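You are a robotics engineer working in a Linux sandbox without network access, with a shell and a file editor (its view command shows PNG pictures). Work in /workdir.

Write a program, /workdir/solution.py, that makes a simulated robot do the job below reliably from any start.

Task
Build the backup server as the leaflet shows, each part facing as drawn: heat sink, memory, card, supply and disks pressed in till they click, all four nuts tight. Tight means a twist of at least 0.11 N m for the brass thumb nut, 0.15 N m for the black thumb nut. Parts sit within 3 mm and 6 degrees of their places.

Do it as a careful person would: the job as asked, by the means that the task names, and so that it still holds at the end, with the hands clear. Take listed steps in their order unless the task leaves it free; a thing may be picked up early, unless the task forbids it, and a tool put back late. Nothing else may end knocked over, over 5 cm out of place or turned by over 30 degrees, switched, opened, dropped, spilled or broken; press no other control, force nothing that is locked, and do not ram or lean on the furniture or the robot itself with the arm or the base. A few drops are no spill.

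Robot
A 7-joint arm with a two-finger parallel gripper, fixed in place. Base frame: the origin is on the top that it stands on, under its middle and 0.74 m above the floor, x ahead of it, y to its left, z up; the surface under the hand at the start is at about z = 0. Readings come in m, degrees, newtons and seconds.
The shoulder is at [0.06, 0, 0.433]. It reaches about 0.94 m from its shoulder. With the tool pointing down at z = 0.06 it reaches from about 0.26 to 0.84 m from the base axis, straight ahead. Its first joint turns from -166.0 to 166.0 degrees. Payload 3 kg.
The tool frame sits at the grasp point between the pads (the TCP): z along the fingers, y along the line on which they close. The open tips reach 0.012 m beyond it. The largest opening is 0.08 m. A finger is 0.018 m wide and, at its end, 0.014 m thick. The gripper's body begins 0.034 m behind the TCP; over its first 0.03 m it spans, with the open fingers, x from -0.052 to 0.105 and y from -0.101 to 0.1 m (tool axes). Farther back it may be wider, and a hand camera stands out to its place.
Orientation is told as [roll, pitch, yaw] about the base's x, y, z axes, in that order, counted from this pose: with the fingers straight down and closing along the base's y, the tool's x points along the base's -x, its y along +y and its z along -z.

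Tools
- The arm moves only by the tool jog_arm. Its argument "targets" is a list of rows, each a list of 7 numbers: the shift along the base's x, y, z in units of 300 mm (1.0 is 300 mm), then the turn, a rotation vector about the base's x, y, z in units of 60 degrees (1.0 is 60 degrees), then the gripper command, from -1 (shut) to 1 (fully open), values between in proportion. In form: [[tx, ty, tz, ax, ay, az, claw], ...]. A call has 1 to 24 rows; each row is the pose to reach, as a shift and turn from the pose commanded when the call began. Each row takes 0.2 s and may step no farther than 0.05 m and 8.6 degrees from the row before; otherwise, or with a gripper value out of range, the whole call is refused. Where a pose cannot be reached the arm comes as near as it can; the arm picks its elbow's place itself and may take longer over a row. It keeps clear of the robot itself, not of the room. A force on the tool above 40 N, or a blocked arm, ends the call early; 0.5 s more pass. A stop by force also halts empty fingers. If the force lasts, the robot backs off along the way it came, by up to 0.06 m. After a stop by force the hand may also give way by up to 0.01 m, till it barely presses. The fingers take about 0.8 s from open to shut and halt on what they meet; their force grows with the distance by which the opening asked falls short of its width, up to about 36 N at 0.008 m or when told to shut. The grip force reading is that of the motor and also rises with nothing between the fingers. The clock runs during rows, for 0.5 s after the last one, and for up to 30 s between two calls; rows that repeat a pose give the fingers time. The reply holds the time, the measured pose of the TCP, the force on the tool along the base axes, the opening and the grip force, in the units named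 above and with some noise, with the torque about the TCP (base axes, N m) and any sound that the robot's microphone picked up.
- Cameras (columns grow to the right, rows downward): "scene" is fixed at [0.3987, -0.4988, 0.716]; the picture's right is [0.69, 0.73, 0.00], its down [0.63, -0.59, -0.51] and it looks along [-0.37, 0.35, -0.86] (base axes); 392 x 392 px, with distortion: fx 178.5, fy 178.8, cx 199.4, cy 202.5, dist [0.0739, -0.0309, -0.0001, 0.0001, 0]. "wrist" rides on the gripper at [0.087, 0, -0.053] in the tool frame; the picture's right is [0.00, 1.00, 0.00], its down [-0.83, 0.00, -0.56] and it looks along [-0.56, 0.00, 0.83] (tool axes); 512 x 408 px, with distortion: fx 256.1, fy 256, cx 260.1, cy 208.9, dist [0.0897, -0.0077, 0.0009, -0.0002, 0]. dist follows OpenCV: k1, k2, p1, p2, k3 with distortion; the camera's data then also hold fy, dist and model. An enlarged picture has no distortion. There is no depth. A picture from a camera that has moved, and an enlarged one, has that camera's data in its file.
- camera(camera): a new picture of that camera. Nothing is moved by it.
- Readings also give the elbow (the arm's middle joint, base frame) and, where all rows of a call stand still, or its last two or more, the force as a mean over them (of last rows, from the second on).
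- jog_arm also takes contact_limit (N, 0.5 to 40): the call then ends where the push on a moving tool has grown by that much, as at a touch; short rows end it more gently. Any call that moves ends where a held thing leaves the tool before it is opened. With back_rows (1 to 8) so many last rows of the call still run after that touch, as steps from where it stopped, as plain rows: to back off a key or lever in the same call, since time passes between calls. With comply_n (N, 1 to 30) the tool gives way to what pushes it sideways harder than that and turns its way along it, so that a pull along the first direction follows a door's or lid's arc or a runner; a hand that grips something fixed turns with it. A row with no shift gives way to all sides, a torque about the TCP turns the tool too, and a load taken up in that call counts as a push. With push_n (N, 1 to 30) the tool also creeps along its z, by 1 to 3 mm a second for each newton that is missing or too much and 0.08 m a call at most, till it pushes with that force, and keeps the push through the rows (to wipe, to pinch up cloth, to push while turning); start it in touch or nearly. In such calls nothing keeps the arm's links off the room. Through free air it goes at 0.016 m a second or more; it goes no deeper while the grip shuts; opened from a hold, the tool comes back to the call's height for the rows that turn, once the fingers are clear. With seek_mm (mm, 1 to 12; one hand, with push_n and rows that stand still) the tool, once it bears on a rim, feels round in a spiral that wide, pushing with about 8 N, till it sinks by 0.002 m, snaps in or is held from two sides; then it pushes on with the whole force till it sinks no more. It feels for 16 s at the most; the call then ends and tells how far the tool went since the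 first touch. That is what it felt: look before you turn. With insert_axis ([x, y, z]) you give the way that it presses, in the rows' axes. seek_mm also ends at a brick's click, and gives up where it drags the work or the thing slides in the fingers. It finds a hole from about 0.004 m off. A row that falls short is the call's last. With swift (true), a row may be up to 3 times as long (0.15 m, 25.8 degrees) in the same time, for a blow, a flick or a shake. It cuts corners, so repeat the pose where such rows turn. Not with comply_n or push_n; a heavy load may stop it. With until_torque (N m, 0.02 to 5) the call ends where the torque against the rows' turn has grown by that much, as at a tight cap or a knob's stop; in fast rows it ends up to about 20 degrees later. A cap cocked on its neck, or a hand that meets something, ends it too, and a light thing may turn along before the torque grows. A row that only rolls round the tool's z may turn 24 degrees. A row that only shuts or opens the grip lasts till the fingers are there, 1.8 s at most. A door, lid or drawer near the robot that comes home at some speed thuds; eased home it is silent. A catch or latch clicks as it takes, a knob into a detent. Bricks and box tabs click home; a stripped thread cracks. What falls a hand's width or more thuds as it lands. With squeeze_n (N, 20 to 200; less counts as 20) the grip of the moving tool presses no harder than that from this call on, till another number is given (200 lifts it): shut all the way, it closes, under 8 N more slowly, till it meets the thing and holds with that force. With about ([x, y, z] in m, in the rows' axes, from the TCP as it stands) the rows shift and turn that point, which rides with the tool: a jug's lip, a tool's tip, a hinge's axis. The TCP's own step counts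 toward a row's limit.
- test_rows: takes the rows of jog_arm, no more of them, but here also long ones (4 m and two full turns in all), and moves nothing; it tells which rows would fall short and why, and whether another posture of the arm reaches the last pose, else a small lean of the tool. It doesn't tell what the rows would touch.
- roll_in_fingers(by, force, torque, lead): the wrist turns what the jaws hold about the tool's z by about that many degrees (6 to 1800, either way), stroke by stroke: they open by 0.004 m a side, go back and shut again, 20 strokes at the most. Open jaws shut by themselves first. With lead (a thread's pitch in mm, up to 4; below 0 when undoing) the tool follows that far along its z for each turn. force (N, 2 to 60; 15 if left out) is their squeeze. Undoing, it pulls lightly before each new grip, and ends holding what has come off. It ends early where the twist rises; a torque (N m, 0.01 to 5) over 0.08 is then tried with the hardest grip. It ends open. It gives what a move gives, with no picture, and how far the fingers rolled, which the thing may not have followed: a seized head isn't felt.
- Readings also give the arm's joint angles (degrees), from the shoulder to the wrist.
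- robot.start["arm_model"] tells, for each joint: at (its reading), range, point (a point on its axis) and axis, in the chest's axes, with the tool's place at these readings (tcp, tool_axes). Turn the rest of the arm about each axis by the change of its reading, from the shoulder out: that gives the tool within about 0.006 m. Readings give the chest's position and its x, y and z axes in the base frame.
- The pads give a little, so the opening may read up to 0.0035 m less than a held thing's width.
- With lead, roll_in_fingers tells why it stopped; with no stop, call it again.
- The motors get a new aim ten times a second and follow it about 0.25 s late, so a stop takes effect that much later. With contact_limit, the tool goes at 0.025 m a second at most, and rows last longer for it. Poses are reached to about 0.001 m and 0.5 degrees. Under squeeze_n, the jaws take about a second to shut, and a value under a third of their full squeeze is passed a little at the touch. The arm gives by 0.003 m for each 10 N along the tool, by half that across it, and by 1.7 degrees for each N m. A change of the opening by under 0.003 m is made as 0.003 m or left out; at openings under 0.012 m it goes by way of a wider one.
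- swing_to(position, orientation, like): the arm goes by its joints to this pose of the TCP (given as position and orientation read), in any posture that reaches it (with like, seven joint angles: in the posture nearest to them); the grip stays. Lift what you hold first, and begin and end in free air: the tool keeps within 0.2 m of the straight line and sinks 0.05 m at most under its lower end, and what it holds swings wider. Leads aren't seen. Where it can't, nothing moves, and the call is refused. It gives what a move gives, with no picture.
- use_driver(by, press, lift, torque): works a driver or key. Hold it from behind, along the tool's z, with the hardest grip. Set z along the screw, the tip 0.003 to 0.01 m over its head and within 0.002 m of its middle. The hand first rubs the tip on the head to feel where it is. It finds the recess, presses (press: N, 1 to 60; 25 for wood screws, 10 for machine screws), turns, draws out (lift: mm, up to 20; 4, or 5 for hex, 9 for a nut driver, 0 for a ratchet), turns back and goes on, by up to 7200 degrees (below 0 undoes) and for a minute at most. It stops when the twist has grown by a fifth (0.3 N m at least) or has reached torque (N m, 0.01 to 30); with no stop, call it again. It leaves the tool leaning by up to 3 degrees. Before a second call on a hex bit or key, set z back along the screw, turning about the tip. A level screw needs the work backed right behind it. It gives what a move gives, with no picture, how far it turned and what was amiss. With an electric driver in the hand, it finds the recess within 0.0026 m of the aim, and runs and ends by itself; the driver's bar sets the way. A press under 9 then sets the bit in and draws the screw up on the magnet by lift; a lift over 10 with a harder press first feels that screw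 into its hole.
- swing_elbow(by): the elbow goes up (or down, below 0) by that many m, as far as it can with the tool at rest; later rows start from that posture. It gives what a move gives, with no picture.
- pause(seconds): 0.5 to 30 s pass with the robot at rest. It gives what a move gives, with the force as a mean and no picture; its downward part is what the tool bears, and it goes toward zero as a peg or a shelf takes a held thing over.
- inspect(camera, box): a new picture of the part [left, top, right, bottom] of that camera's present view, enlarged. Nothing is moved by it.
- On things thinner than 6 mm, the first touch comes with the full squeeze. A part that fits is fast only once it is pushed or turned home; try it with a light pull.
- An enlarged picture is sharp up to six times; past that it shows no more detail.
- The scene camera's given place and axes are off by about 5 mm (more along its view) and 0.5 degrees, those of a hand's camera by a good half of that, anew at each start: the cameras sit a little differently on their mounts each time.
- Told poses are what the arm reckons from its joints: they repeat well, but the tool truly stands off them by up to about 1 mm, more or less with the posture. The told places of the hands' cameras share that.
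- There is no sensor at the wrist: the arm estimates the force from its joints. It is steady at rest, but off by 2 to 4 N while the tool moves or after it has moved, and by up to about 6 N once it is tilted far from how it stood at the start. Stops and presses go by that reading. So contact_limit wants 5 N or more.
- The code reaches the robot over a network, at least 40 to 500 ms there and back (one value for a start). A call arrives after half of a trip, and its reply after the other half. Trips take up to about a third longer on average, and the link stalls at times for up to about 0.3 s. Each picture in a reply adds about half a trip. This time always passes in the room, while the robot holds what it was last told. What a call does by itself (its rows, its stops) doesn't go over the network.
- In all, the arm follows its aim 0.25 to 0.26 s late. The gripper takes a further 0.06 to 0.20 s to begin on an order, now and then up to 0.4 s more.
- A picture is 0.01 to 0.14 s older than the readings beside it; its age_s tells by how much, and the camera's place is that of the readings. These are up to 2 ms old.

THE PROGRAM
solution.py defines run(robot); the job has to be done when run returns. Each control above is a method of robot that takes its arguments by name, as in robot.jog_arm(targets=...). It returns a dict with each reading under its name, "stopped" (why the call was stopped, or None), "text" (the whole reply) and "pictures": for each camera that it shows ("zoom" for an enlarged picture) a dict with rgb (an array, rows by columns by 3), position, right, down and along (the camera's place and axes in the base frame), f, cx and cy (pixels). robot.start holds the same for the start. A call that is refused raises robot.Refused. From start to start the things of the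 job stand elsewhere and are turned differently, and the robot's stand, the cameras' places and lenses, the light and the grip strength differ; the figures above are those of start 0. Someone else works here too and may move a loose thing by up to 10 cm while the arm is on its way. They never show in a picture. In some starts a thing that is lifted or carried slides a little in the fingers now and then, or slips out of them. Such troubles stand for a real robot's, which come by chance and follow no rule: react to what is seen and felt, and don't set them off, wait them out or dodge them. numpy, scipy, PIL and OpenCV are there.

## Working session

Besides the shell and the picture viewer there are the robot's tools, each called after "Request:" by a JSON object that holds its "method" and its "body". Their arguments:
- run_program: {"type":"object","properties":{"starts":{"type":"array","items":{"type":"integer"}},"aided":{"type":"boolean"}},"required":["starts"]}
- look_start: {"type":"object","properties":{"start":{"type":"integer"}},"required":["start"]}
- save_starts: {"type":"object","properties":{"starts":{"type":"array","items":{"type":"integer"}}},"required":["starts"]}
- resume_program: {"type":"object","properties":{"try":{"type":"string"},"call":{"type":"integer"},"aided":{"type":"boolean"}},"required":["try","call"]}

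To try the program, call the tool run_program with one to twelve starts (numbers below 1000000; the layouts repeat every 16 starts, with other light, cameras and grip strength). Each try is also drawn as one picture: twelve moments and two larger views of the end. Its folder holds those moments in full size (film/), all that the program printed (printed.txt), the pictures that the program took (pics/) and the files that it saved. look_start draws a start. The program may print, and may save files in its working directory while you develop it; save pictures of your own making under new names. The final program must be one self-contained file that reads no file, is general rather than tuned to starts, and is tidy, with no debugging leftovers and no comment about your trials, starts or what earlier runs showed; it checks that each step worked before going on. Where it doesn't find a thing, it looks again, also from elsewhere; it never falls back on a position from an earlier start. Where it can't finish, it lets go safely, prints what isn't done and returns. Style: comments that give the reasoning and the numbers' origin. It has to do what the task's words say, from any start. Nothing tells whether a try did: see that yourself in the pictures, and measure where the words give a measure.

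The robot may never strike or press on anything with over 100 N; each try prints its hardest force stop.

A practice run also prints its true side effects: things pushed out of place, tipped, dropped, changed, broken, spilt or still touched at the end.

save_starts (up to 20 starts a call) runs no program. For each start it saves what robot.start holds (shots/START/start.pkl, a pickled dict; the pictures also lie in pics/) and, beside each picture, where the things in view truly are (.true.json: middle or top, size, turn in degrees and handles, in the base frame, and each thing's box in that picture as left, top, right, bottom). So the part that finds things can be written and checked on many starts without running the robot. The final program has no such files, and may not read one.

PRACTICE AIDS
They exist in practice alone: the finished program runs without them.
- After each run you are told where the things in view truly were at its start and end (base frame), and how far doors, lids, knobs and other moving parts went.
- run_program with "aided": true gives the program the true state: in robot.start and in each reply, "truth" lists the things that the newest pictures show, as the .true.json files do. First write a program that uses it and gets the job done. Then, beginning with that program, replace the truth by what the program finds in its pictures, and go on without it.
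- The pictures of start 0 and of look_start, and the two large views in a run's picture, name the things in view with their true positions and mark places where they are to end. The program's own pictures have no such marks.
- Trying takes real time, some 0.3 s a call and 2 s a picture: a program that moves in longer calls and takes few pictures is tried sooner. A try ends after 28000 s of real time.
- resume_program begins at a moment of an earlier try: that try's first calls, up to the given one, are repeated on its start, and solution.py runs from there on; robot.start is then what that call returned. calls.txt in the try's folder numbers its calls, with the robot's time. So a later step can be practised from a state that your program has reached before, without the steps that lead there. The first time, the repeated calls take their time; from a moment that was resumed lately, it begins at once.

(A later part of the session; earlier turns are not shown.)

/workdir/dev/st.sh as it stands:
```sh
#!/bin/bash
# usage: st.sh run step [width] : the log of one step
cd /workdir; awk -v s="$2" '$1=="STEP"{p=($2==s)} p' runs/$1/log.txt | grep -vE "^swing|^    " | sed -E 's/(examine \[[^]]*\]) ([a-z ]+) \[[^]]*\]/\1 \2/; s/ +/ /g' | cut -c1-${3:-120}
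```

```bash
cd /workdir; dev/st.sh 039_start18 2 150 | head -60; echo ======; dev/st.sh 039_start21 2 150 | head -50
```

```text
STEP 2 brass thumb nut False 16
choose brass thumb nut -0.60 cost 4.21 width 32.33 lean 43 yaw 81 4680
 examine ['v056'] brass thumb nut [110.26 252.28 8.81] 53 90.00
pick brass thumb nut off plan [0.4 0.62 0.08] [ 0.01 -0. -0.07]
 gripped 10.70 [0.45 0.82 0.99]
TROUBLE 242 the fingers did not close on the brass thumb nut
choose brass thumb nut 0.85 cost 2.84 width 19.00 lean 52 yaw 51 4680
 examine ['v057'] brass thumb nut [109.81 245.56 8.76] -128 90.00
 examine ['v058'] brass thumb nut [110.23 252.31 8.75] 165 90.00
 examine ['v059'] brass thumb nut [107.59 250.39 16.75] -132 90.00
TROUBLE 284 the brass thumb nut is no longer where it was
 check heat sink 0.69 [208. 344. 24.]
 check card 0.64 [294. 244. 31.]
 check memory module 0.64 [409. 245. 23.]
 check memory module 0.72 [359. 245. 23.]
 check processor 0.64 [208. 414. 19.]
 hunch v060 brass thumb nut 0.60 [107. 235. 8.] 121 92
 examine ['v068', 'v069'] brass thumb nut [108.57 246.55 4.66] 123 91.00
 closer v068 2 0.28 0.28 [107. 235. 8.] 121 92
 check heat sink 0.66 [208. 344. 24.]
 check processor 0.58 [208. 414. 19.]
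 check heat sink 0.72 [208. 344. 24.]
 check card 0.66 [294. 244. 31.]
 check memory module 0.54 [409. 245. 23.]
 check memory module 0.55 [359. 245. 23.]
 check processor 0.55 [208. 414. 19.]
 check heat sink 0.70 [208. 344. 24.]
 check card 0.58 [294. 244. 31.]
 check memory module 0.50 [409. 245. 23.]
 check memory module 0.46 [359. 245. 23.]
 check processor 0.60 [208. 414. 19.]
 check heat sink 0.67 [208. 344. 24.]
 check processor 0.65 [208. 414. 19.]
 check heat sink 0.69 [208. 344. 24.]
 check card 0.61 [294. 244. 31.]
 check memory module 0.52 [409. 245. 23.]
 check memory module 0.45 [359. 245. 23.]
 check processor 0.51 [208. 414. 19.]
 check orange disk 0.75 [ 344. -225. 68.]
 check blue disk 0.75 [ 390. -224. 68.]
 check fan 0.72 [ 274. -205. 33.]
 check heat sink 0.54 [208. 344. 24.]
 check card 0.72 [294. 244. 31.]
 check memory module 0.43 [409. 245. 23.]
 check memory module 0.51 [359. 245. 23.]
 check heat sink 0.65 [208. 344. 24.]
 check card 0.77 [294. 244. 31.]
 check memory module 0.51 [409. 245. 23.]
 check memory module 0.52 [359. 245. 23.]
 check processor 0.53 [208. 414. 19.]
 check power supply 0.77 [ 186. -249. 30.]
 check fan 0.93 [ 274. -260. 33.]
 check fan 0.79 [ 274. -205. 33.]
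 check black thumb nut 0.85 [ 264. -304. 17.]
 check black thumb nut 0.64 [ 194. -330. 17.]
 check power supply 0.78 [ 186. -249. 30.]
 check clamp bar 0.89 [ 396. -408. 13.]
 check orange disk 0.74 [ 344. -225. 68.]
 check orange disk 0.73 [ 391. -329. 68.]
 check blue disk 0.81 [ 437. -329. 68.]
======
STEP 2 brass thumb nut False 7
choose brass thumb nut 0.71 cost 4.37 width 35.91 lean -26 yaw 71 4657
 examine ['v062'] brass thumb nut [118.03 233.25 8.94] 131 90.00
pick brass thumb nut off plan [0.14 0.25 0.21] [-0.01 -0.01 -0.13]
 gripped 9.40 [ 0.28 -0.26 0.56]
TROUBLE 334 the fingers did not close on the brass thumb nut
choose brass thumb nut 0.31 cost 4.57 width 35.91 lean -22 yaw 71 4659
 examine ['v063'] brass thumb nut [117.17 236.23 8.75] 136 90.00
 examine ['v064'] brass thumb nut [118.19 233.18 8.74] 91 90.00
 examine ['v065'] brass thumb nut [120.82 237.81 9.37] 145 90.90
TROUBLE 376 the brass thumb nut is no longer where it was
 check heat sink 0.76 [209. 295. 24.]
 check card 0.71 [294. 195. 31.]
 check memory module 0.65 [359. 195. 23.]
 check memory module 0.59 [409. 198. 23.]
 check processor 0.66 [209. 365. 19.]
 hunch v066 brass thumb nut 0.66 [119. 235. 9.] 28 92
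 examine ['v074', 'v075'] brass thumb nut [128.86 230.12 16.66] -18 90.00
 closer v074 2 0.27 0.27 [119. 235. 9.] 28 92
 check heat sink 0.72 [209. 295. 24.]
 check card 0.61 [294. 195. 31.]
 check memory module 0.67 [359. 195. 23.]
 check memory module 0.66 [409. 198. 23.]
 check processor 0.58 [209. 365. 19.]
 check heat sink 0.78 [209. 295. 24.]
 check card 0.72 [294. 195. 31.]
 check memory module 0.51 [359. 195. 23.]
 check memory module 0.56 [409. 198. 23.]
 check processor 0.60 [209. 365. 19.]
 check heat sink 0.76 [209. 295. 24.]
 check card 0.62 [294. 195. 31.]
 check memory module 0.42 [359. 195. 23.]
 check memory module 0.45 [409. 198. 23.]
 check processor 0.69 [209. 365. 19.]
 check heat sink 0.76 [209. 295. 24.]
 check processor 0.67 [209. 365. 19.]
 check heat sink 0.74 [209. 295. 24.]
 check card 0.67 [294. 195. 31.]
 check memory module 0.48 [359. 195. 23.]
 check memory module 0.43 [409. 198. 23.]
 check processor 0.60 [209. 365. 19.]
 check heat sink 0.74 [209. 295. 24.]
 check card 0.77 [294. 195. 31.]
 check memory module 0.50 [359. 195. 23.]
 check memory module 0.49 [409. 198. 23.]
 check processor 0.58 [209. 365. 19.]
 check orange disk 0.82 [ 345. -275. 68.]
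 check blue disk 0.84 [ 391. -275. 68.]
 check blue disk 0.81 [ 437. -275. 68.]
 check fan 0.77 [ 275. -255. 33.]
```

```bash
cd /workdir; cat dev/show.py dev/where.py dev/lib.py
```

```text
exec(open('/workdir/dev/lib.py').read())
# usage: show.py run cols scale v... : saved views with the things known at that time drawn in
run=sys.argv[1]; run=sorted(glob.glob('/workdir/runs/*'))[-1].split('/')[-1] if run=='.' else run
ims=[]
for n in sys.argv[4:]:
    v=loadv(f'/workdir/runs/{run}/v{int(n.rstrip("r")):03d}.pkl')
    ims.append(overlay(v,[] if n.endswith('r') else [(t.kind.shape,t.pose) for t in v.things if v.shows(v.project(t.middle),-400)],float(sys.argv[3]),n=500))
tile(ims,int(sys.argv[2]))
exec(open('/workdir/dev/lib.py').read())
# usage: where.py run first last : things whose true place differs from all known ones, in these views
run=sys.argv[1]; seen={}
for i in range(int(sys.argv[2]),int(sys.argv[3])+1):
    r=pickle.load(open(f'/workdir/runs/{run}/v{i:03d}.pkl','rb'))
    for t in r['truth'] or []:
        if t['name'] not in NAMES or t['name']=='server chassis': continue
        if not any(norm(Pose(p,R)@BYNAME[n].shape.middle-t['centre'])<0.009 for n,p,R in r['things']):
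            seen.setdefault((t['name'],tuple(t['centre']),t['yaw'],t['tilt'],tuple(t['foot_top_z'])),[]).append(i)
for k,v in seen.items(): print(*k,v[:12])
import glob, pickle, sys, time
for _f in sorted(glob.glob('/workdir/src/*.py')): exec(compile(open(_f).read(), _f, 'exec'))
np.set_printoptions(suppress=True, linewidth=200, precision=3)
def hand_screen(width):
    b=fingers(width); return Shape([(c,h+0.0015,False,None) for c,h in zip(b.centres,b.halves)])
def loadview(f, mount=Pose()):
    r=pickle.load(open(f,'rb')); p=r['pictures']; p=p.get('zoom') or p.get('wrist')
    v=View(p,mount); v.name=f.split('/')[-1][:-4]
    if 'tool' in r: v.tool=Pose(*r['tool']); v.screens=[(hand_screen(r['width_']),v.tool)]
    return v
def overlay(v, items, scale=1, gamma=0.7, n=1500):
    im=(255*(v.rgb[:,:,::-1]/255.)**gamma).astype(np.uint8)
    im=cv2.resize(im,None,fx=scale,fy=scale,interpolation=cv2.INTER_CUBIC)
    for shape,pose in items:
        pts,tg=along(*v.edge_samples(shape,pose,n))
        if not len(pts): continue
        px=v.project(pose@pts); o,s=v.nearest_edges(px,v.normals(pose@pts,tg@pose.R.T),4)
        good=(abs(o[:,8])<1.0)&(s[:,8]>0.3)
        for q,g in zip((px+0.5)*scale-0.5,good):
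            cv2.circle(im,(int(round(q[0]*16)),int(round(q[1]*16))),10,(0,255,0) if g else (255,0,255),-1,cv2.LINE_AA,4)
    cv2.putText(im,getattr(v,'name',''),(3,12),0,0.45,(0,255,255))
    return im
def tile(ims, cols, out='/tmp/m.png'):
    h=max(i.shape[0] for i in ims); w=max(i.shape[1] for i in ims); rows=-(-len(ims)//cols)
    W=np.zeros((rows*h,cols*w,3),np.uint8)
    for k,i in enumerate(ims): W[k//cols*h:k//cols*h+i.shape[0],k%cols*w:k%cols*w+i.shape[1]]=i
    cv2.imwrite(out,W)
import json
NAMES={'server chassis':CHASSIS,'mainboard':BOARD,'processor':PROCESSOR,'cooling fan':FAN,'clamp bar':BAR,'brass thumb nut':BRASS_NUT,'heat sink':HEAT_SINK,'memory module':MEMORY,'network card':CARD,'power supply':SUPPLY,'hard disk':DISKS['blue'],'black thumb nut':BLACK_NUT}
def truth(s):
    th={}
    for f in glob.glob(f'/workdir/shots/{s%16}/pics/*.true.json'):
        for t in json.load(open(f))['things']: th[(t['name'],tuple(t['centre']))]=t
    return list(th.values())
def rectify(v,pose,xr,yr,res):
    xs=np.arange(xr[0],xr[1],res); ys=np.arange(yr[1],yr[0],-res); P=np.stack([*np.meshgrid(xs,ys),np.zeros((len(ys),len(xs)))],-1)*MM
    return cv2.remap(np.ascontiguousarray(v.rgb[:,:,::-1]),v.project(pose@P).astype(np.float32),None,cv2.INTER_LINEAR)
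def LOG(*a): print(*[("%.2f" % x if isinstance(x, float) else x) for x in a])
BYNAME={k.name:k for k in KINDS+[CHASSIS]}
def unpack_fixture(x):
    k,t,R=x
    return Thing(HOLDERS[BYNAME[k]] if isinstance(k,str) else fixture(*k,(0,8)),Pose(t,R))
def loadv(f):
    r=pickle.load(open(f,'rb')); R=r['told'][1]
    pic=dict(rgb=cv2.imdecode(r['rgb'],1),position=r['told'][0],right=R[:,0],down=R[:,1],along=R[:,2],f=r['f'],cx=r['centre'][0]+0.2,cy=r['centre'][1]+0.2)
    tool=Pose(*r['tool']); things=[Thing(BYNAME[n],Pose(t,R)) for n,t,R in r['things']]
    v=View(pic,Pose(*r['mount']),[(hand_screen(r['width']),tool)]+[(t.kind.shape,t.pose) for t in things],r['white']); v.name=f.split('/')[-1][:-4]; v.tool=tool; v.things=things; v.truth=r.get('truth'); v.fixtures=[unpack_fixture(x) for x in r.get('fixtures',[])]; v.screens+=[(t.kind.shape,t.pose) for t in v.fixtures]; v.width=r['width']
    return v
def offline_scene(v):
    s=Scene.__new__(Scene); s.things=list(v.things); s.sketches={}; s.fixtures=list(v.fixtures); s.mat_spots=[]; s.lost=[]; s.seats=[]; s.chassis=next(t for t in s.things if t.kind is CHASSIS); s.leaflet=Thing(LEAFLET,s.chassis.pose@at(0,140,0)); s.white=v.white
    return s
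class FakeArm:
    q=np.array([0,20,0,130,0,30,0.]); opening=0.03; width=0.03; aim=pose=Pose([.4,0,.3],DOWN); random=np.random.default_rng(0)
def load_state(run,name):
    st=eval(open(f'/workdir/runs/{run}/cp_{name}.txt').read()); s=Scene.__new__(Scene); s.arm=FakeArm(); s.things=[]; s.lost=[]; s.seats=[]; s.fixtures=[unpack_fixture(x) for x in st.get('fixtures',[])]; s.sketches={}
    for n,p,f in st['things']: s.things.append(Thing(BYNAME[n],Pose(*p))); s.things[-1].fitted=f
    s.chassis=s.things[0]; s.leaflet=Thing(LEAFLET,Pose(*st['leaflet'])); s.camera=Pose(*st['camera']); s.mount=Pose(*st['mount']); s.white=np.array(st['white'])
    return s
def scatter(x,y,c,lim,title='',size=(560,380),text=False):
    im=np.full((size[1],size[0],3),255,np.uint8); x=np.array(x,float); y=np.array(y,float)
    fx=lambda v:45+(v-x.min())/(np.ptp(x)+1e-9)*(size[0]-65); fy=lambda v:size[1]-25-(v-y.min())/(np.ptp(y)+1e-9)*(size[1]-50)
    col=cv2.applyColorMap(np.clip((np.array(c)-lim[0])/(lim[1]-lim[0])*255,0,255).astype(np.uint8)[:,None],cv2.COLORMAP_JET)[:,0]
    for v in np.linspace(x.min(),x.max(),7): cv2.putText(im,'%.0f'%v,(int(fx(v))-12,size[1]-6),0,0.4,(0,0,0))
    for v in np.linspace(y.min(),y.max(),7): cv2.putText(im,'%.0f'%v,(2,int(fy(v))+4),0,0.4,(0,0,0))
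    for a,b,k,v in zip(x,y,col,c):
        if text: cv2.putText(im,'%.0f'%v,(int(fx(a))-8,int(fy(b))+4),0,0.35,tuple(int(0.75*q) for q in k))
        else: cv2.circle(im,(int(fx(a)),int(fy(b))),4,tuple(map(int,k)),-1)
    cv2.putText(im,title,(50,14),0,0.45,(0,0,0)); return im
```

```bash
cd /workdir; export OPENBLAS_NUM_THREADS=1; python3 dev/show.py 039_start18 3 0.9 56 57r 58r 59r 68r 69r; cp /tmp/m.png /tmp/a.png; python3 dev/show.py 039_start21 3 0.9 62 63r 64r 65r 74r 75r; python3 dev/where.py 039_start18 50 70; python3 dev/where.py 039_start21 56 76; sed -n '232,246p' runs/039_start18/trace.txt | cut -c1-230
```

```text
brass thumb nut (0.108, 0.235, 0.009) -5.0 90 (-0.004, 0.021) [57, 59, 62, 63, 66, 67, 68]
brass thumb nut (0.119, 0.236, 0.009) -109.0 90 (0.0, 0.017) [63, 64, 65, 66, 67, 68, 69, 70, 71, 72, 73, 74]
232 test_rows every row is in reach
233 jog_arm 19 {} t 512.6 [111.2 280.9  95.1] [0.1, 38.0, 81.5] F [-0.8, 0.3, 2.0] T [-0.23, -0.12, 0.26] w 0.0415 0.1 q [ 28  38  43 144 -37  55  26] | roll: [140.0, -260.0]
234 test_rows every row is in reach
235 jog_arm 5 {} t 515.0 [111.8 281.   55.5] [0.1, 38.0, 81.6] F [-1.0, 2.0, 2.8] T [-0.18, -0.15, 0.17] w 0.0415 0.0 q [ 31  45  38 141 -43  53  30] | roll: [140.0, -250.0]
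236 v056
237 jog_arm 5 {} t 518.0 [109.6 263.3  32.2] [0.1, 38.0, 81.6] F [-0.7, 0.4, 3.1] T [-0.16, -0.09, 0.27] w 0.0415 0.0 q [ 33  47  34 142 -47  49  32] | roll: [150.0, -250.0]
238 jog_arm 6 {'contact_limit': 7} t 520.1 [107.9 251.3  16.7] [0.1, 38.0, 81.6] F [-0.8, 0.6, 3.4] T [-0.1, -0.03, 0.24] w 0.0415 0.0 q [ 34  49  31 142 -49  47  33] | roll: [40.0, -50.0]
239 jog_arm 2 {} t 521.9 [108.  252.2  17.3] [0.0, 38.1, 81.6] F [0.3, 1.6, 7.7] T [-0.12, 0.01, 0.19] w 0.0107 43.9 q [ 34  49  31 142 -49  47  33] | mean force: [-0.26, 1.29, 6.62] / roll: [40.0, -50.0]
240 jog_arm 2 {} t 524.1 [107.8 252.   17.3] [0.1, 38.0, 81.6] F [-0.3, -0.2, 2.2] T [-0.05, -0.01, 0.19] w 0.0415 0.0 q [ 34  49  31 142 -49  47  33] | mean force: [-0.34, -0.22, 2.34] / roll: [40.0, -50.0]
241 jog_arm 5 {} t 526.1 [109.3 263.6  32. ] [0.1, 38.0, 81.6] F [-1.7, -1.2, -0.3] T [-0.19, -0.2, 0.19] w 0.0415 0.0 q [ 33  47  34 142 -46  49  32] | roll: [150.0, -250.0]
242 jog_arm 3 {} t 527.7 [112.2 282.1  55.4] [0.1, 38.0, 81.6] F [-2.9, 0.3, 1.1] T [-0.21, -0.23, 0.29] w 0.0415 0.0 q [ 32  44  37 141 -42  52  29] | roll: [140.0, -250.0]
243 test_rows every row is in reach
244 jog_arm 5 {} t 530.3 [111.9 281.8  95.6] [0.1, 38.0, 81.6] F [-0.9, 0.6, -0.3] T [-0.37, -0.05, 0.26] w 0.0415 0.1 q [ 28  38  43 144 -37  55  26] | mean force: [-1.24, 0.51, 0.12] / roll: [140.0, -260.0]
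245 test_rows every row is in reach
246 test_rows every row is in reach
```

View /tmp/a.png

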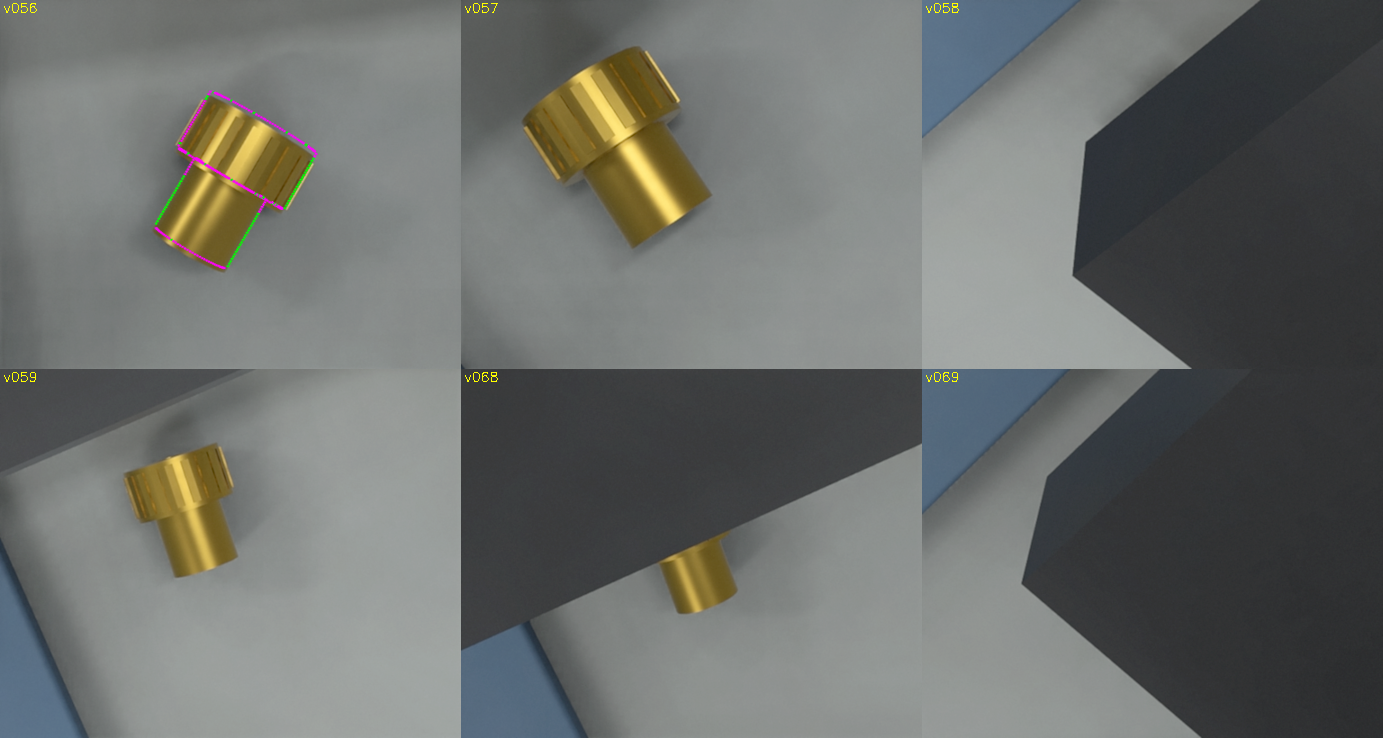

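View /tmp/m.png

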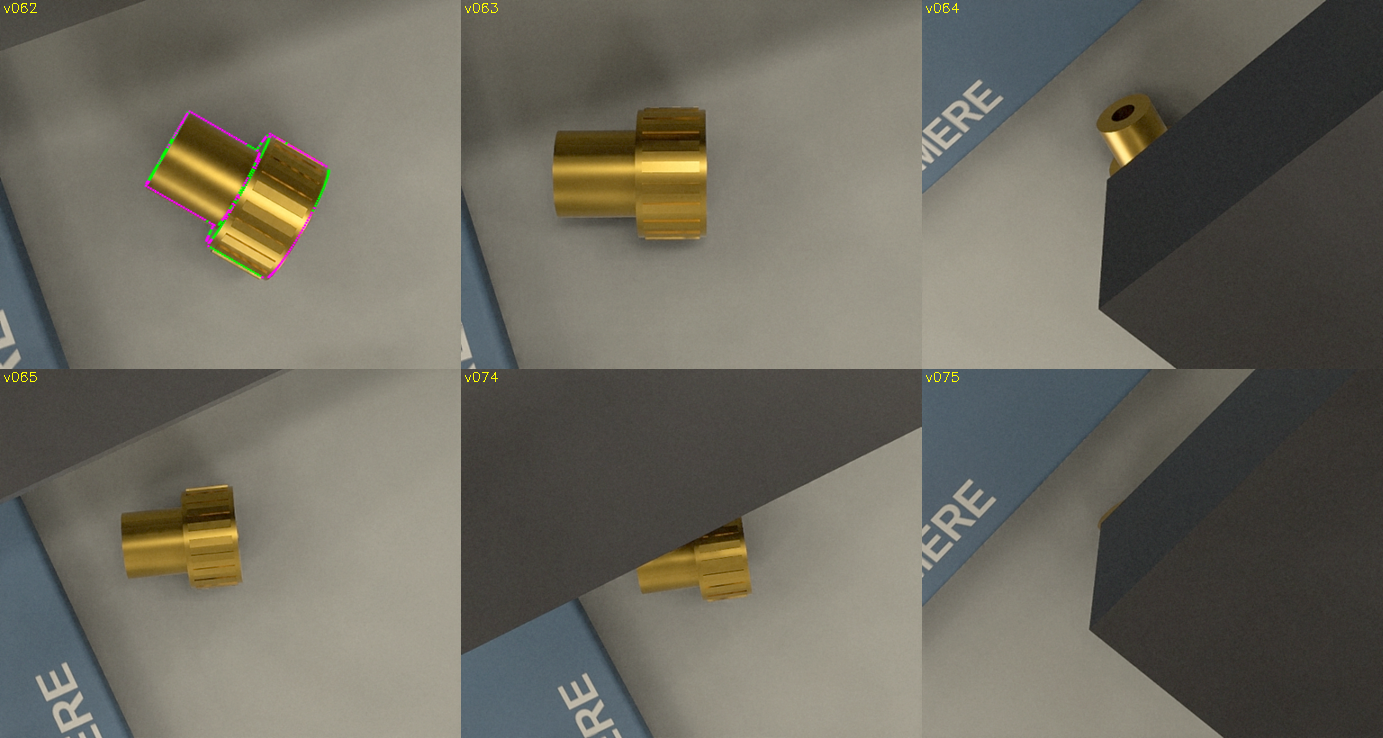

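```bash
cd /workdir; cat src/20_arm.py
```

```text
# ---------------------------------------------------------------------------------------------------------------------
# The arm: kinematics, clearance and motion
# ---------------------------------------------------------------------------------------------------------------------

# Link offsets and joint ranges as robot.start["arm_model"] gives them, reduced to the all-zero posture.
SHOULDER = np.array([0.06, 0, 0.433])
UPPER_ARM = np.array([0.0825, 0, 0.316])
FOREARM = np.array([-0.0825, 0, 0.384])
WRIST_TO_TCP = np.array([-0.088, 0, 0.207])
JOINT_RANGE = np.array([[-164, 164], [-99, 99], [-164, 164], [6, 174], [-164, 164], [-33, 179], [-209, 119]], float)
DOWN = np.diag([-1.0, 1, -1])  # the tool's axes at orientation [0, 0, 0]
FULL_OPENING = 0.08
OUT_OF_REACH = "out of reach"

# Outlines, from the data sheet and pictures of the robot. Tool frame: palm (two steps), box on its back, camera,
# camera strut and flange; then the handle and the cable plug.
HAND = Boxes.of([(-21, 21, -102, 102, -55, -34), (-29, 29, -103, 103, -100, -55), (-53, -20, -19, 19, -73, -34),
                 (74, 111, -15, 15, -80, -46), (25, 80, -6, 6, -97, -65), (-45, 45, -45, 45, -160, -100)])
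FITTINGS = Boxes.of([(0, 75, -80, 0, -138, -102), (-35, 0, 0, 112, -118, -78)])
WRIST = Boxes.of([(-135, 50, -60, 60, -55, 55)])  # in the frame after joint 6
LOWER_FOREARM = Boxes.of([(-55, 55, -125, 125, -200, 55)])  # in the frame after joint 5
# The mounting plate overhangs the table; on it stand the foot and the column, here as balls (x, y, z, radius).
# The sizes include the berth that the arm itself gives them, as test_rows tells it.
PLATE = Boxes.of([(-300, 145, -130, 215, 64, 101)])
COLUMN = np.r_[[(45, 62, 163, 46), (66, 27, 166, 72), (71, 6, 165, 87), (66, 19, 127, 72), (66, 8, 185, 81)],
               np.linspace((60, 0, 240, 68), (60, 0, 500, 78), 11)] * MM
# With the elbow folded, the wrist comes close to the shoulder's housing. Balls after joint 1, joint 5 and joint 6:
HOUSING = np.array([(0, y, 0, 56) for y in (-74, -37, 0, 37, 74)] + [(0, 0, -z, 57) for z in range(40, 201, 40)]) * MM
FOREARM_BALLS = np.array([(0, 85, 0, 46), (0, 45, 0, 48), (0, 85, -60, 40), (0, 75, -120, 35), (0, 30, -200, 55)]) * MM
WRIST_BALLS = np.array([(0, 0, 0, 52), (-44, 0, 0, 48), (-88, 0, -40, 46), (-88, 0, 0, 46), (-88, 0, 60, 45)]) * MM
LINK_MARGIN = 0.016  # the arm stops when these come about this close
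SWING_MARGIN = 0.028  # swing_to keeps this much farther off them than jog_arm does


def fingers(opening):
    """Pad and two steps of the slanted shank of each finger, in the tool frame."""
    half = opening / MM / 2
    steps = [(9, 0, 14, -9, 12), (9.5, 6, 22, -22, -9), (10.5, 14, 27, -34, -22)]
    return Boxes.of([(-x, x, side * (half + y0), side * (half + y1), z0, z1)
                     for side in (1, -1) for x, y0, y1, z0, z1 in steps])


def tool_turn(yaw, lean=0):
    """Tool axes for a yaw, leaning about the closing line; a positive lean raises the camera."""
    return rot(2, yaw) @ rot(1, lean) @ DOWN


def forward(q):
    """TCP, tool axes, wrist centre and the axes after joints 5 and 6, for an array of postures."""
    upper = rot(2, q[..., 0]) @ rot(1, q[..., 1]) @ rot(2, q[..., 2])
    fore = upper @ rot(1, q[..., 3])
    wrist = SHOULDER + upper @ UPPER_ARM + fore @ FOREARM
    fifth = fore @ rot(2, q[..., 4])
    sixth = fifth @ rot(1, q[..., 5])
    return wrist + sixth @ WRIST_TO_TCP, sixth @ rot(2, q[..., 6]), wrist, fifth, sixth


def postures(pose, step=3.0):
    """All postures that reach a pose: joint 7 is swept, the rest follows in closed form."""
    q7 = np.arange(*JOINT_RANGE[6], step)
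    sixth = pose.R @ rot(2, -q7)
    to_shoulder = SHOULDER - pose.t + sixth @ WRIST_TO_TCP
    a, b = norm(UPPER_ARM), norm(FOREARM)
    found = []
    with np.errstate(invalid="ignore"):
        q4 = np.degrees(np.arccos((norm(to_shoulder) ** 2 - a * a - b * b) / (2 * a * b))
                        + math.atan2(UPPER_ARM[0], UPPER_ARM[2]) - math.atan2(FOREARM[0], FOREARM[2]))
        from_fore = -(FOREARM + rot(1, -q4) @ UPPER_ARM)
        from_sixth = np.einsum("nji,nj->ni", sixth, to_shoulder)
        spread = np.arccos(from_fore[:, 2] / np.hypot(from_sixth[:, 0], from_sixth[:, 2]))
        for wrist_side in (1, -1):
            q6 = wrap(np.degrees(wrist_side * spread - np.arctan2(from_sixth[:, 0], from_sixth[:, 2])))
            v = np.einsum("nij,nj->ni", rot(1, q6), from_sixth)
            q5 = wrap(np.degrees(np.arctan2(from_fore[:, 1], from_fore[:, 0]) - np.arctan2(v[:, 1], v[:, 0])))
            upper = sixth @ rot(1, -q6) @ rot(2, -q5) @ rot(1, -q4)
            for s in (1, -1):
                q1, q2, q3 = np.degrees([np.arctan2(s * upper[:, 1, 2], s * upper[:, 0, 2]),
                                         s * np.arccos(np.clip(upper[:, 2, 2], -1, 1)),
                                         np.arctan2(s * upper[:, 2, 1], -s * upper[:, 2, 0])])
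                found.append(np.stack([q1, q2, q3, q4, q5, q6, q7], 1))
        found = np.concatenate(found)
        return found[joint_room(found) > 0.5]


def joint_room(q):
    return np.minimum(q - JOINT_RANGE[:, 0], JOINT_RANGE[:, 1] - q).min(-1)


def body_gaps(boxes, origins, turns):
    """Distance of tool-frame boxes from the robot's own plate and column."""
    gaps = boxes.gaps(origins, turns, PLATE)
    local = np.einsum("nji,nkj->nki", turns, COLUMN[:, :3] - origins[:, None])
    local = np.einsum("mji,nkmj->nkmi", boxes.axes, local[:, :, None] - boxes.centres, optimize=True)
    return np.minimum(gaps, (norm(np.maximum(abs(local) - boxes.halves, 0)) - COLUMN[:, 3:]).min((1, 2)))


def shoulder_gaps(q):
    """Distance of the forearm and the wrist from the shoulder's housing, for an array of postures."""
    _, _, wrist, fifth, sixth = forward(q)
    balls = np.concatenate([fifth @ FOREARM_BALLS[:, :3].T, sixth @ WRIST_BALLS[:, :3].T], 2) + (wrist - SHOULDER)[..., None]
    apart = norm((rot(2, -q[:, 0]) @ balls).transpose(0, 2, 1)[:, :, None] - HOUSING[:, :3])
    return (apart - np.r_[FOREARM_BALLS, WRIST_BALLS][:, 3:] - HOUSING[:, 3]).min((1, 2))


def leeway(q):
    """How far (degrees) postures are from the joints' ends, or from the shoulder's housing at 3 mm a degree."""
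    return np.minimum(joint_room(q), (shoulder_gaps(q) - LINK_MARGIN) / 0.003) if len(q) else np.zeros(0)


def stack(poses):
    return np.array([p.t for p in poses]), np.array([p.R for p in poses])


def line(first, last, spacing=0.01):
    count = 2 + int(max(norm(last.t - first.t) / spacing, norm(turn_between(first.R, last.R)) / 7))
    return [first.towards(last, share) for share in np.linspace(0, 1, count)]


class Clearance:
    """How much room the arm has among given obstacles, with a given opening and load (tool frame)."""

    def __init__(self, obstacles, opening, load=None):
        self.obstacles, self.opening = obstacles, opening
        self.hand = Boxes.join([HAND, fingers(opening)] + ([] if load is None else [load]))
        self.moving = Boxes.join([self.hand, FITTINGS])

    def gaps(self, origins, turns):
        """For each pose of the tool, its distance from the things and from the robot's own body."""
        return self.moving.gaps(origins, turns, self.obstacles), body_gaps(self.hand, origins, turns)

    def to_things(self, poses):
        return self.moving.gaps(*stack(poses), self.obstacles).min()

    def to_body(self, poses):
        return body_gaps(self.hand, *stack(poses)).min()

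    def are_open(self, things, body):
        """Whether a swing can begin or end at such distances."""
        return (things > 0.028) & (body > SWING_MARGIN + 0.004)

    def of_links(self, q):
        _, _, wrist, fifth, sixth = forward(q)
        return np.minimum.reduce([WRIST.gaps(wrist, sixth, self.obstacles), body_gaps(WRIST, wrist, sixth) + 0.01,
                                  LOWER_FOREARM.gaps(wrist, fifth, self.obstacles), shoulder_gaps(q) - LINK_MARGIN])

    def of_postures(self, q):
        things, body = self.gaps(*forward(q)[:2])
        return np.minimum.reduce([things, self.of_links(q), 4 * (body - SWING_MARGIN) + 0.01])

    def joint_room(self, poses):
        """How far (degrees) the joints stay from their ends along these poses, in the best posture that is clear."""
        choices, room = posture_choices(poses, np.zeros(7))
        return room[self.of_links(choices) > 0.012].max(initial=0) if len(choices) else 0

    def ways_out(self, poses):
        """Ways from the first pose to open air, shortest first: straight up, then level, outwards or sideways."""
        tool = poses[0]
        headings = rot(2, [0, 45, -45, 90, -90]) @ unit((tool.t - SHOULDER) * [1, 1, 0])
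        shifts = np.arange(0, 0.23, 0.01)[:, None, None, None] * Z + headings[:, None] * np.arange(0, 0.12, 0.01)[:, None]
        origins = tool.t + shifts.reshape(-1, 3)
        things, body = np.reshape(self.gaps(origins, np.tile(tool.R, (len(origins), 1, 1))), (2, *shifts.shape[:3]))
        clear = ((np.minimum.accumulate(body[:, :1, :1]) > min(body[0, 0, 0], 0) - 0.002) & self.are_open(things, body)
                 & (np.minimum.accumulate(things, 2) > 0.011) & (np.minimum.accumulate(body, 2) > 0))
        shifts = sorted(shifts[clear], key=lambda shift: shift[2] + 1.3 * norm(shift[:2]) - 0.2 * shift @ headings[0])
        while shifts:
            way = [tool.shifted(shifts[0] * Z), tool.shifted(shifts[0])]
            if self.joint_room(way[::-1] + poses) > 2:
                yield way
            shifts = [shift for shift in shifts if norm(shift - shifts[0]) > 0.018]


def posture_choices(poses, near):
    """Postures for the first pose, best first, from which the following poses can be reached in the same manner."""
    start = postures(poses[0])
    room = leeway(start)
    for pose in poses[1:]:
        later = postures(pose)
        if not len(start) or not len(later):
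            return start[:0], room[:0]
        # Joints 1 and 3 trade off freely while the upper arm is upright, so the wrist and elbow tell the manner.
        change = abs(start[:, None, 3:] - later[None, :, 3:]).max(2)
        change = np.maximum(change, abs(start[:, None, :3] - later[None, :, :3]).max(2) / 3)
        room = np.minimum(room, np.where(change < 35, leeway(later)[None] - change / 20, -1).max(1))
    cost = (-12 * np.minimum(room, 12) + 0.25 * abs(start - near).max(1) + 2 * np.maximum(abs(start[:, 1]) - 50, 0)
            + 0.3 * abs(start[:, 2]))
    order = np.argsort(cost)
    order = order[room[order] > 0]
    return start[order], room[order]


def joint_line(first, last, spacing=2.5):
    return np.linspace(first, last, 2 + int(abs(last - first).max() / spacing))


def plan_path(start, goal, clearance, random):
    """Corner postures of a clear path in joint space, or None. Low paths with a wide berth are tried first."""
    ends = np.array([start, goal])
    end_tcp, end_turns = forward(ends)[:2]
    end_gaps = clearance.of_postures(ends)
    if end_gaps.min() < 0.002:
        return None
    least_down = min(0.7, -end_turns[:, 2, 2].max() - 0.1)  # the tool stays within 45 degrees of pointing down

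    def clear(q, berth):
        tcp, turns = forward(q)[:2]
        if tcp[:, 2].max() > end_tcp[:, 2].max() + headroom:
            return False
        # An end may itself lie closer to something; the berth asked for grows with the distance from it.
        wanted = np.clip((end_gaps - 0.002 + 0.15 * norm(tcp[:, None] - end_tcp)).min(1), 0.002, berth)
        return (-turns[:, 2, 2]).min() > least_down and (clearance.of_postures(q) >= wanted).all()

    def free(a, b, berth):
        q = joint_line(a, b)
        return clear(q[::4], berth) and clear(q, berth)

    def sample():
        q = start + (goal - start) * random.uniform(-0.1, 1.1)
        q += random.normal(0, 1, 7) * [15, 12, 15, 10, 20, 15, 25] * random.uniform(0.3, 2) - [0, 8, 0, 4, 0, 0, 0]
        return np.clip(q, JOINT_RANGE[:, 0] + 3, JOINT_RANGE[:, 1] - 3)

    for berth, headroom, rounds in ((0.03, 0.1, 120), (0.02, 0.14, 200), (0.018, 0.3, 200), (0.010, 1, 400)):
        if free(start, goal, berth):
            return [goal]
        trees = [[start]], [[goal]]  # each entry is the path from that end to a node
        for _ in range(rounds):
            q = sample()
            if not clear(q[None], berth):
                continue
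            links = []
            for tree in trees:
                nearest = sorted(tree, key=lambda path: norm(path[-1] - q) + 10 * len(path))[:2]
                links.append(next((path for path in nearest if free(path[-1], q, berth)), None))
                if links[-1]:
                    tree.append(links[-1] + [q])
            if all(links):
                path, corners = links[0] + [q] + links[1][::-1], []
                while len(path) > 1:
                    skip = next(i for i in range(len(path) - 1, 0, -1) if i == 1 or free(path[0], path[i], berth))
                    path = path[skip:]
                    corners.append(path[0])
                return corners
    return None


def routes(first, last):
    """Ways for the tool round the robot from one pose to another: ever higher and wider, and turning either way."""
    offsets = [pose.t - SHOULDER for pose in (first, last)]
    bearings, radii = np.array([(math.degrees(math.atan2(v[1], v[0])), norm(v[:2])) for v in offsets]).T
    short = wrap(Pose(R=last.R @ first.R.T).yaw)
    for lift, bulge in sorted(itertools.product((0, 0.03, 0.07, 0.12), (0, 0.04, 0.09)), key=sum):
        level = max(first.t[2], last.t[2]) + lift
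        for turn in (short, short - math.copysign(360, short)):
            lean = turn_between(first.R, rot(2, -turn) @ last.R)
            yield turn, [Pose(SHOULDER * X + level * Z + rot(2, np.interp(s, (0, 1), bearings)) @ X
                              * (np.interp(s, (0, 1), radii) + bulge * math.sin(math.pi * s)),
                              rot(2, s * turn) @ turn_by(s * lean) @ first.R) for s in np.linspace(0, 1, 9)] + [last]


def through(corners, spacing):
    """Poses along the straight lines between corners, less the first."""
    return [pose for a, b in zip(corners, corners[1:]) for pose in line(a, b, spacing)[1:]]


class Arm:
    """The robot's controls, with the commanded pose kept track of."""

    def __init__(self, robot):
        self.robot = robot
        self.random = np.random.default_rng(0)
        self.opening = FULL_OPENING  # as commanded
        self.heard = ""
        self.has_lost_load = False
        self.note(robot.start)
        self.aim = self.pose

    def note(self, reply):
        self.reply = reply
        self.pose = Pose(reply["position"], Rotation.from_euler("xyz", reply["orientation"], degrees=True).as_matrix() @ DOWN)
        self.q = np.array(reply["joint angles"])
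        self.width = reply["width"]
        self.force = np.array(reply.get("mean force", reply["ft_force"]))
        self.heard += "".join(re.findall("heard:.*", reply["text"]))
        if "left the tool" in (reply.get("stopped") or ""):
            self.aim, self.has_lost_load = self.pose, True
            raise Trouble("the part slipped out of the fingers")
        return reply

    @property
    def has_clicked(self):
        """A catch takes with a snap and comes undone with a pop."""
        return self.heard.rfind("snap") > self.heard.rfind("pop")

    def rows(self, poses, openings=None):
        return [[*map(float, (p.t - self.aim.t) / 0.3), *map(float, turn_between(self.aim.R, p.R) / 60),
                 float(2 * opening / FULL_OPENING - 1)] for p, opening in zip(poses, openings or itertools.repeat(self.opening))]

    def run_rows(self, poses, openings=None, **options):
        """One jog_arm call through these poses; returns why it stopped early, or None."""
        reply = self.robot.jog_arm(targets=self.rows(poses, openings), **options)
        self.opening = openings[-1] if openings else self.opening
        self.note(reply)
        stopped = reply["stopped"] or (OUT_OF_REACH if OUT_OF_REACH in reply["text"] else None)
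        self.aim = self.pose if stopped or "push_n" in options else poses[-1]
        return stopped

    def follow(self, corners, step=0.02, **options):
        """Goes along straight lines; returns why it stopped early, or None."""
        poses = through([self.aim] + list(corners), step) + [corners[-1]]
        for first in range(0, len(poses), 24):
            stopped = self.run_rows(poses[first:first + 24], **options)
            if stopped:
                return stopped
        return None

    def shift(self, by, **options):
        return self.follow([self.aim.shifted(by)], **options)

    def go(self, *corners, step=0.02):
        """Moves through free air, where any stop is trouble."""
        stopped = self.follow(corners, step)
        if stopped:
            raise Hindered("the arm stopped on its way: " + stopped)

    def settle(self, goal, point=0 * Z):
        """Goes to a nearby pose, with a point of the tool's frame right on its place.

        The joints stick and slip, so the arm stops up to 1 mm off its aim; but its readings tell by how much.
        """
        aim = goal
        for gain in (0.7, 0.5, 0.5, 0.4, 0.4, 0.4):
            self.go(aim, step=0.008)
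            miss = goal @ point - self.pose @ point
            LOG("    settle", miss / MM, turn_between(self.pose.R, goal.R))
            if norm(miss[:2]) < 0.55 * MM and abs(miss[2]) < 1 * MM:
                break
            aim = aim.shifted(gain * miss)

    def can_follow(self, corners):
        return "fall short" not in self.robot.test_rows(targets=self.rows(corners))["text"]

    def can_reach(self, pose, opening):
        """Whether, by the arm's own reckoning, some posture reaches this pose clear of the robot itself."""
        text = self.robot.test_rows(targets=self.rows([pose], [opening]))["text"]
        return "fall short" not in text or "another posture" in text

    def set_opening(self, opening):
        self.opening = opening
        # Letting go of a part that has latched can jolt the arm into a stop, which also halts the fingers.
        if self.run_rows([self.aim] * 2) and opening:
            self.run_rows([self.aim] * 2)

    def swing(self, goal_q):
        """Follows the straight line in joint space, in stretches short enough for swing_to to take them directly."""
        q, stretch = joint_line(self.q, goal_q)[1:], 12
        while len(q):
            end = q[:stretch][-1]
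            tcp, turn = forward(end)[:2]
            orientation = Rotation.from_matrix(turn @ DOWN).as_euler("xyz", degrees=True)
            try:
                reply = self.note(self.robot.swing_to(position=tcp.tolist(), orientation=orientation.tolist(), like=end.tolist()))
            except self.robot.Refused:
                if stretch == 1:
                    return False
                stretch //= 2
                continue
            self.aim = self.pose if reply["stopped"] else Pose(tcp, turn)
            if reply["stopped"]:
                raise Hindered("the arm stopped on its way: " + reply["stopped"])
            q = q[stretch:]
        return True

    def is_well_placed(self, poses, clearance):
        """Whether the present posture, carried on through these poses, keeps the links off things and off each other."""
        q = self.q[None]
        for options in map(postures, poses):
            if not len(options):
                return False
            q = options[np.argmin(abs(options - q) @ [0.3, 0.3, 0.3, 0.3, 1, 0.3, 1])][None]
            if shoulder_gaps(q)[0] < min(0.04, shoulder_gaps(options).max() - 0.015):
                return False
        return clearance.of_links(q)[0] > 0.008 and joint_room(self.q) > 0.5

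    def rise(self, clearance):
        """Gets the hand into open air, or at least up as far as it goes."""
        if clearance.are_open(*clearance.gaps(*stack([self.aim])))[0]:
            return
        for way in itertools.islice(clearance.ways_out([self.aim]), 15):
            if self.can_follow(way) and not self.follow(way):
                return
        self.shift(0.04 * Z, step=0.01)

    def travel(self, poses, clearance):
        """Goes to the first pose through free air, in a posture that can go on through the others, if it can."""
        self.rise(clearance)
        berth = np.clip(clearance.to_things([self.aim, poses[0]]) - 0.002, 0.003, 0.025)
        failed = []
        for turn, route in routes(self.aim, poses[0]):
            way = through([self.aim] + route, 0.02)
            if failed.count(turn) < 3 and clearance.to_things(way) > berth and clearance.to_body(way) > 0.008:
                if self.can_follow(route + poses[1:]):
                    stopped = self.follow(route, 0.04)
                    if stopped not in (None, OUT_OF_REACH):
                        raise Hindered("the arm stopped on its way: " + stopped)
                    if not stopped and self.is_well_placed(poses, clearance) and self.can_follow(poses):
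                        return True
                    break
                failed.append(turn)
        # The arm does not get there in its present manner, so it changes its posture on the way.
        LOG("swing", self.q.round(), len(failed))
        choices = posture_choices(poses, self.q)[0]
        if len(choices):
            choices = choices[clearance.of_links(choices) > 0.012]
        for _ in range(4):
            if not len(choices):
                break
            goal = choices[0]
            choices = choices[abs(choices - goal)[:, 4:].max(1) > 12]
            corners = plan_path(self.q, goal, clearance, self.random)
            if corners and all(self.swing(corner) for corner in corners) and self.can_follow(poses):
                return True
        return False
```

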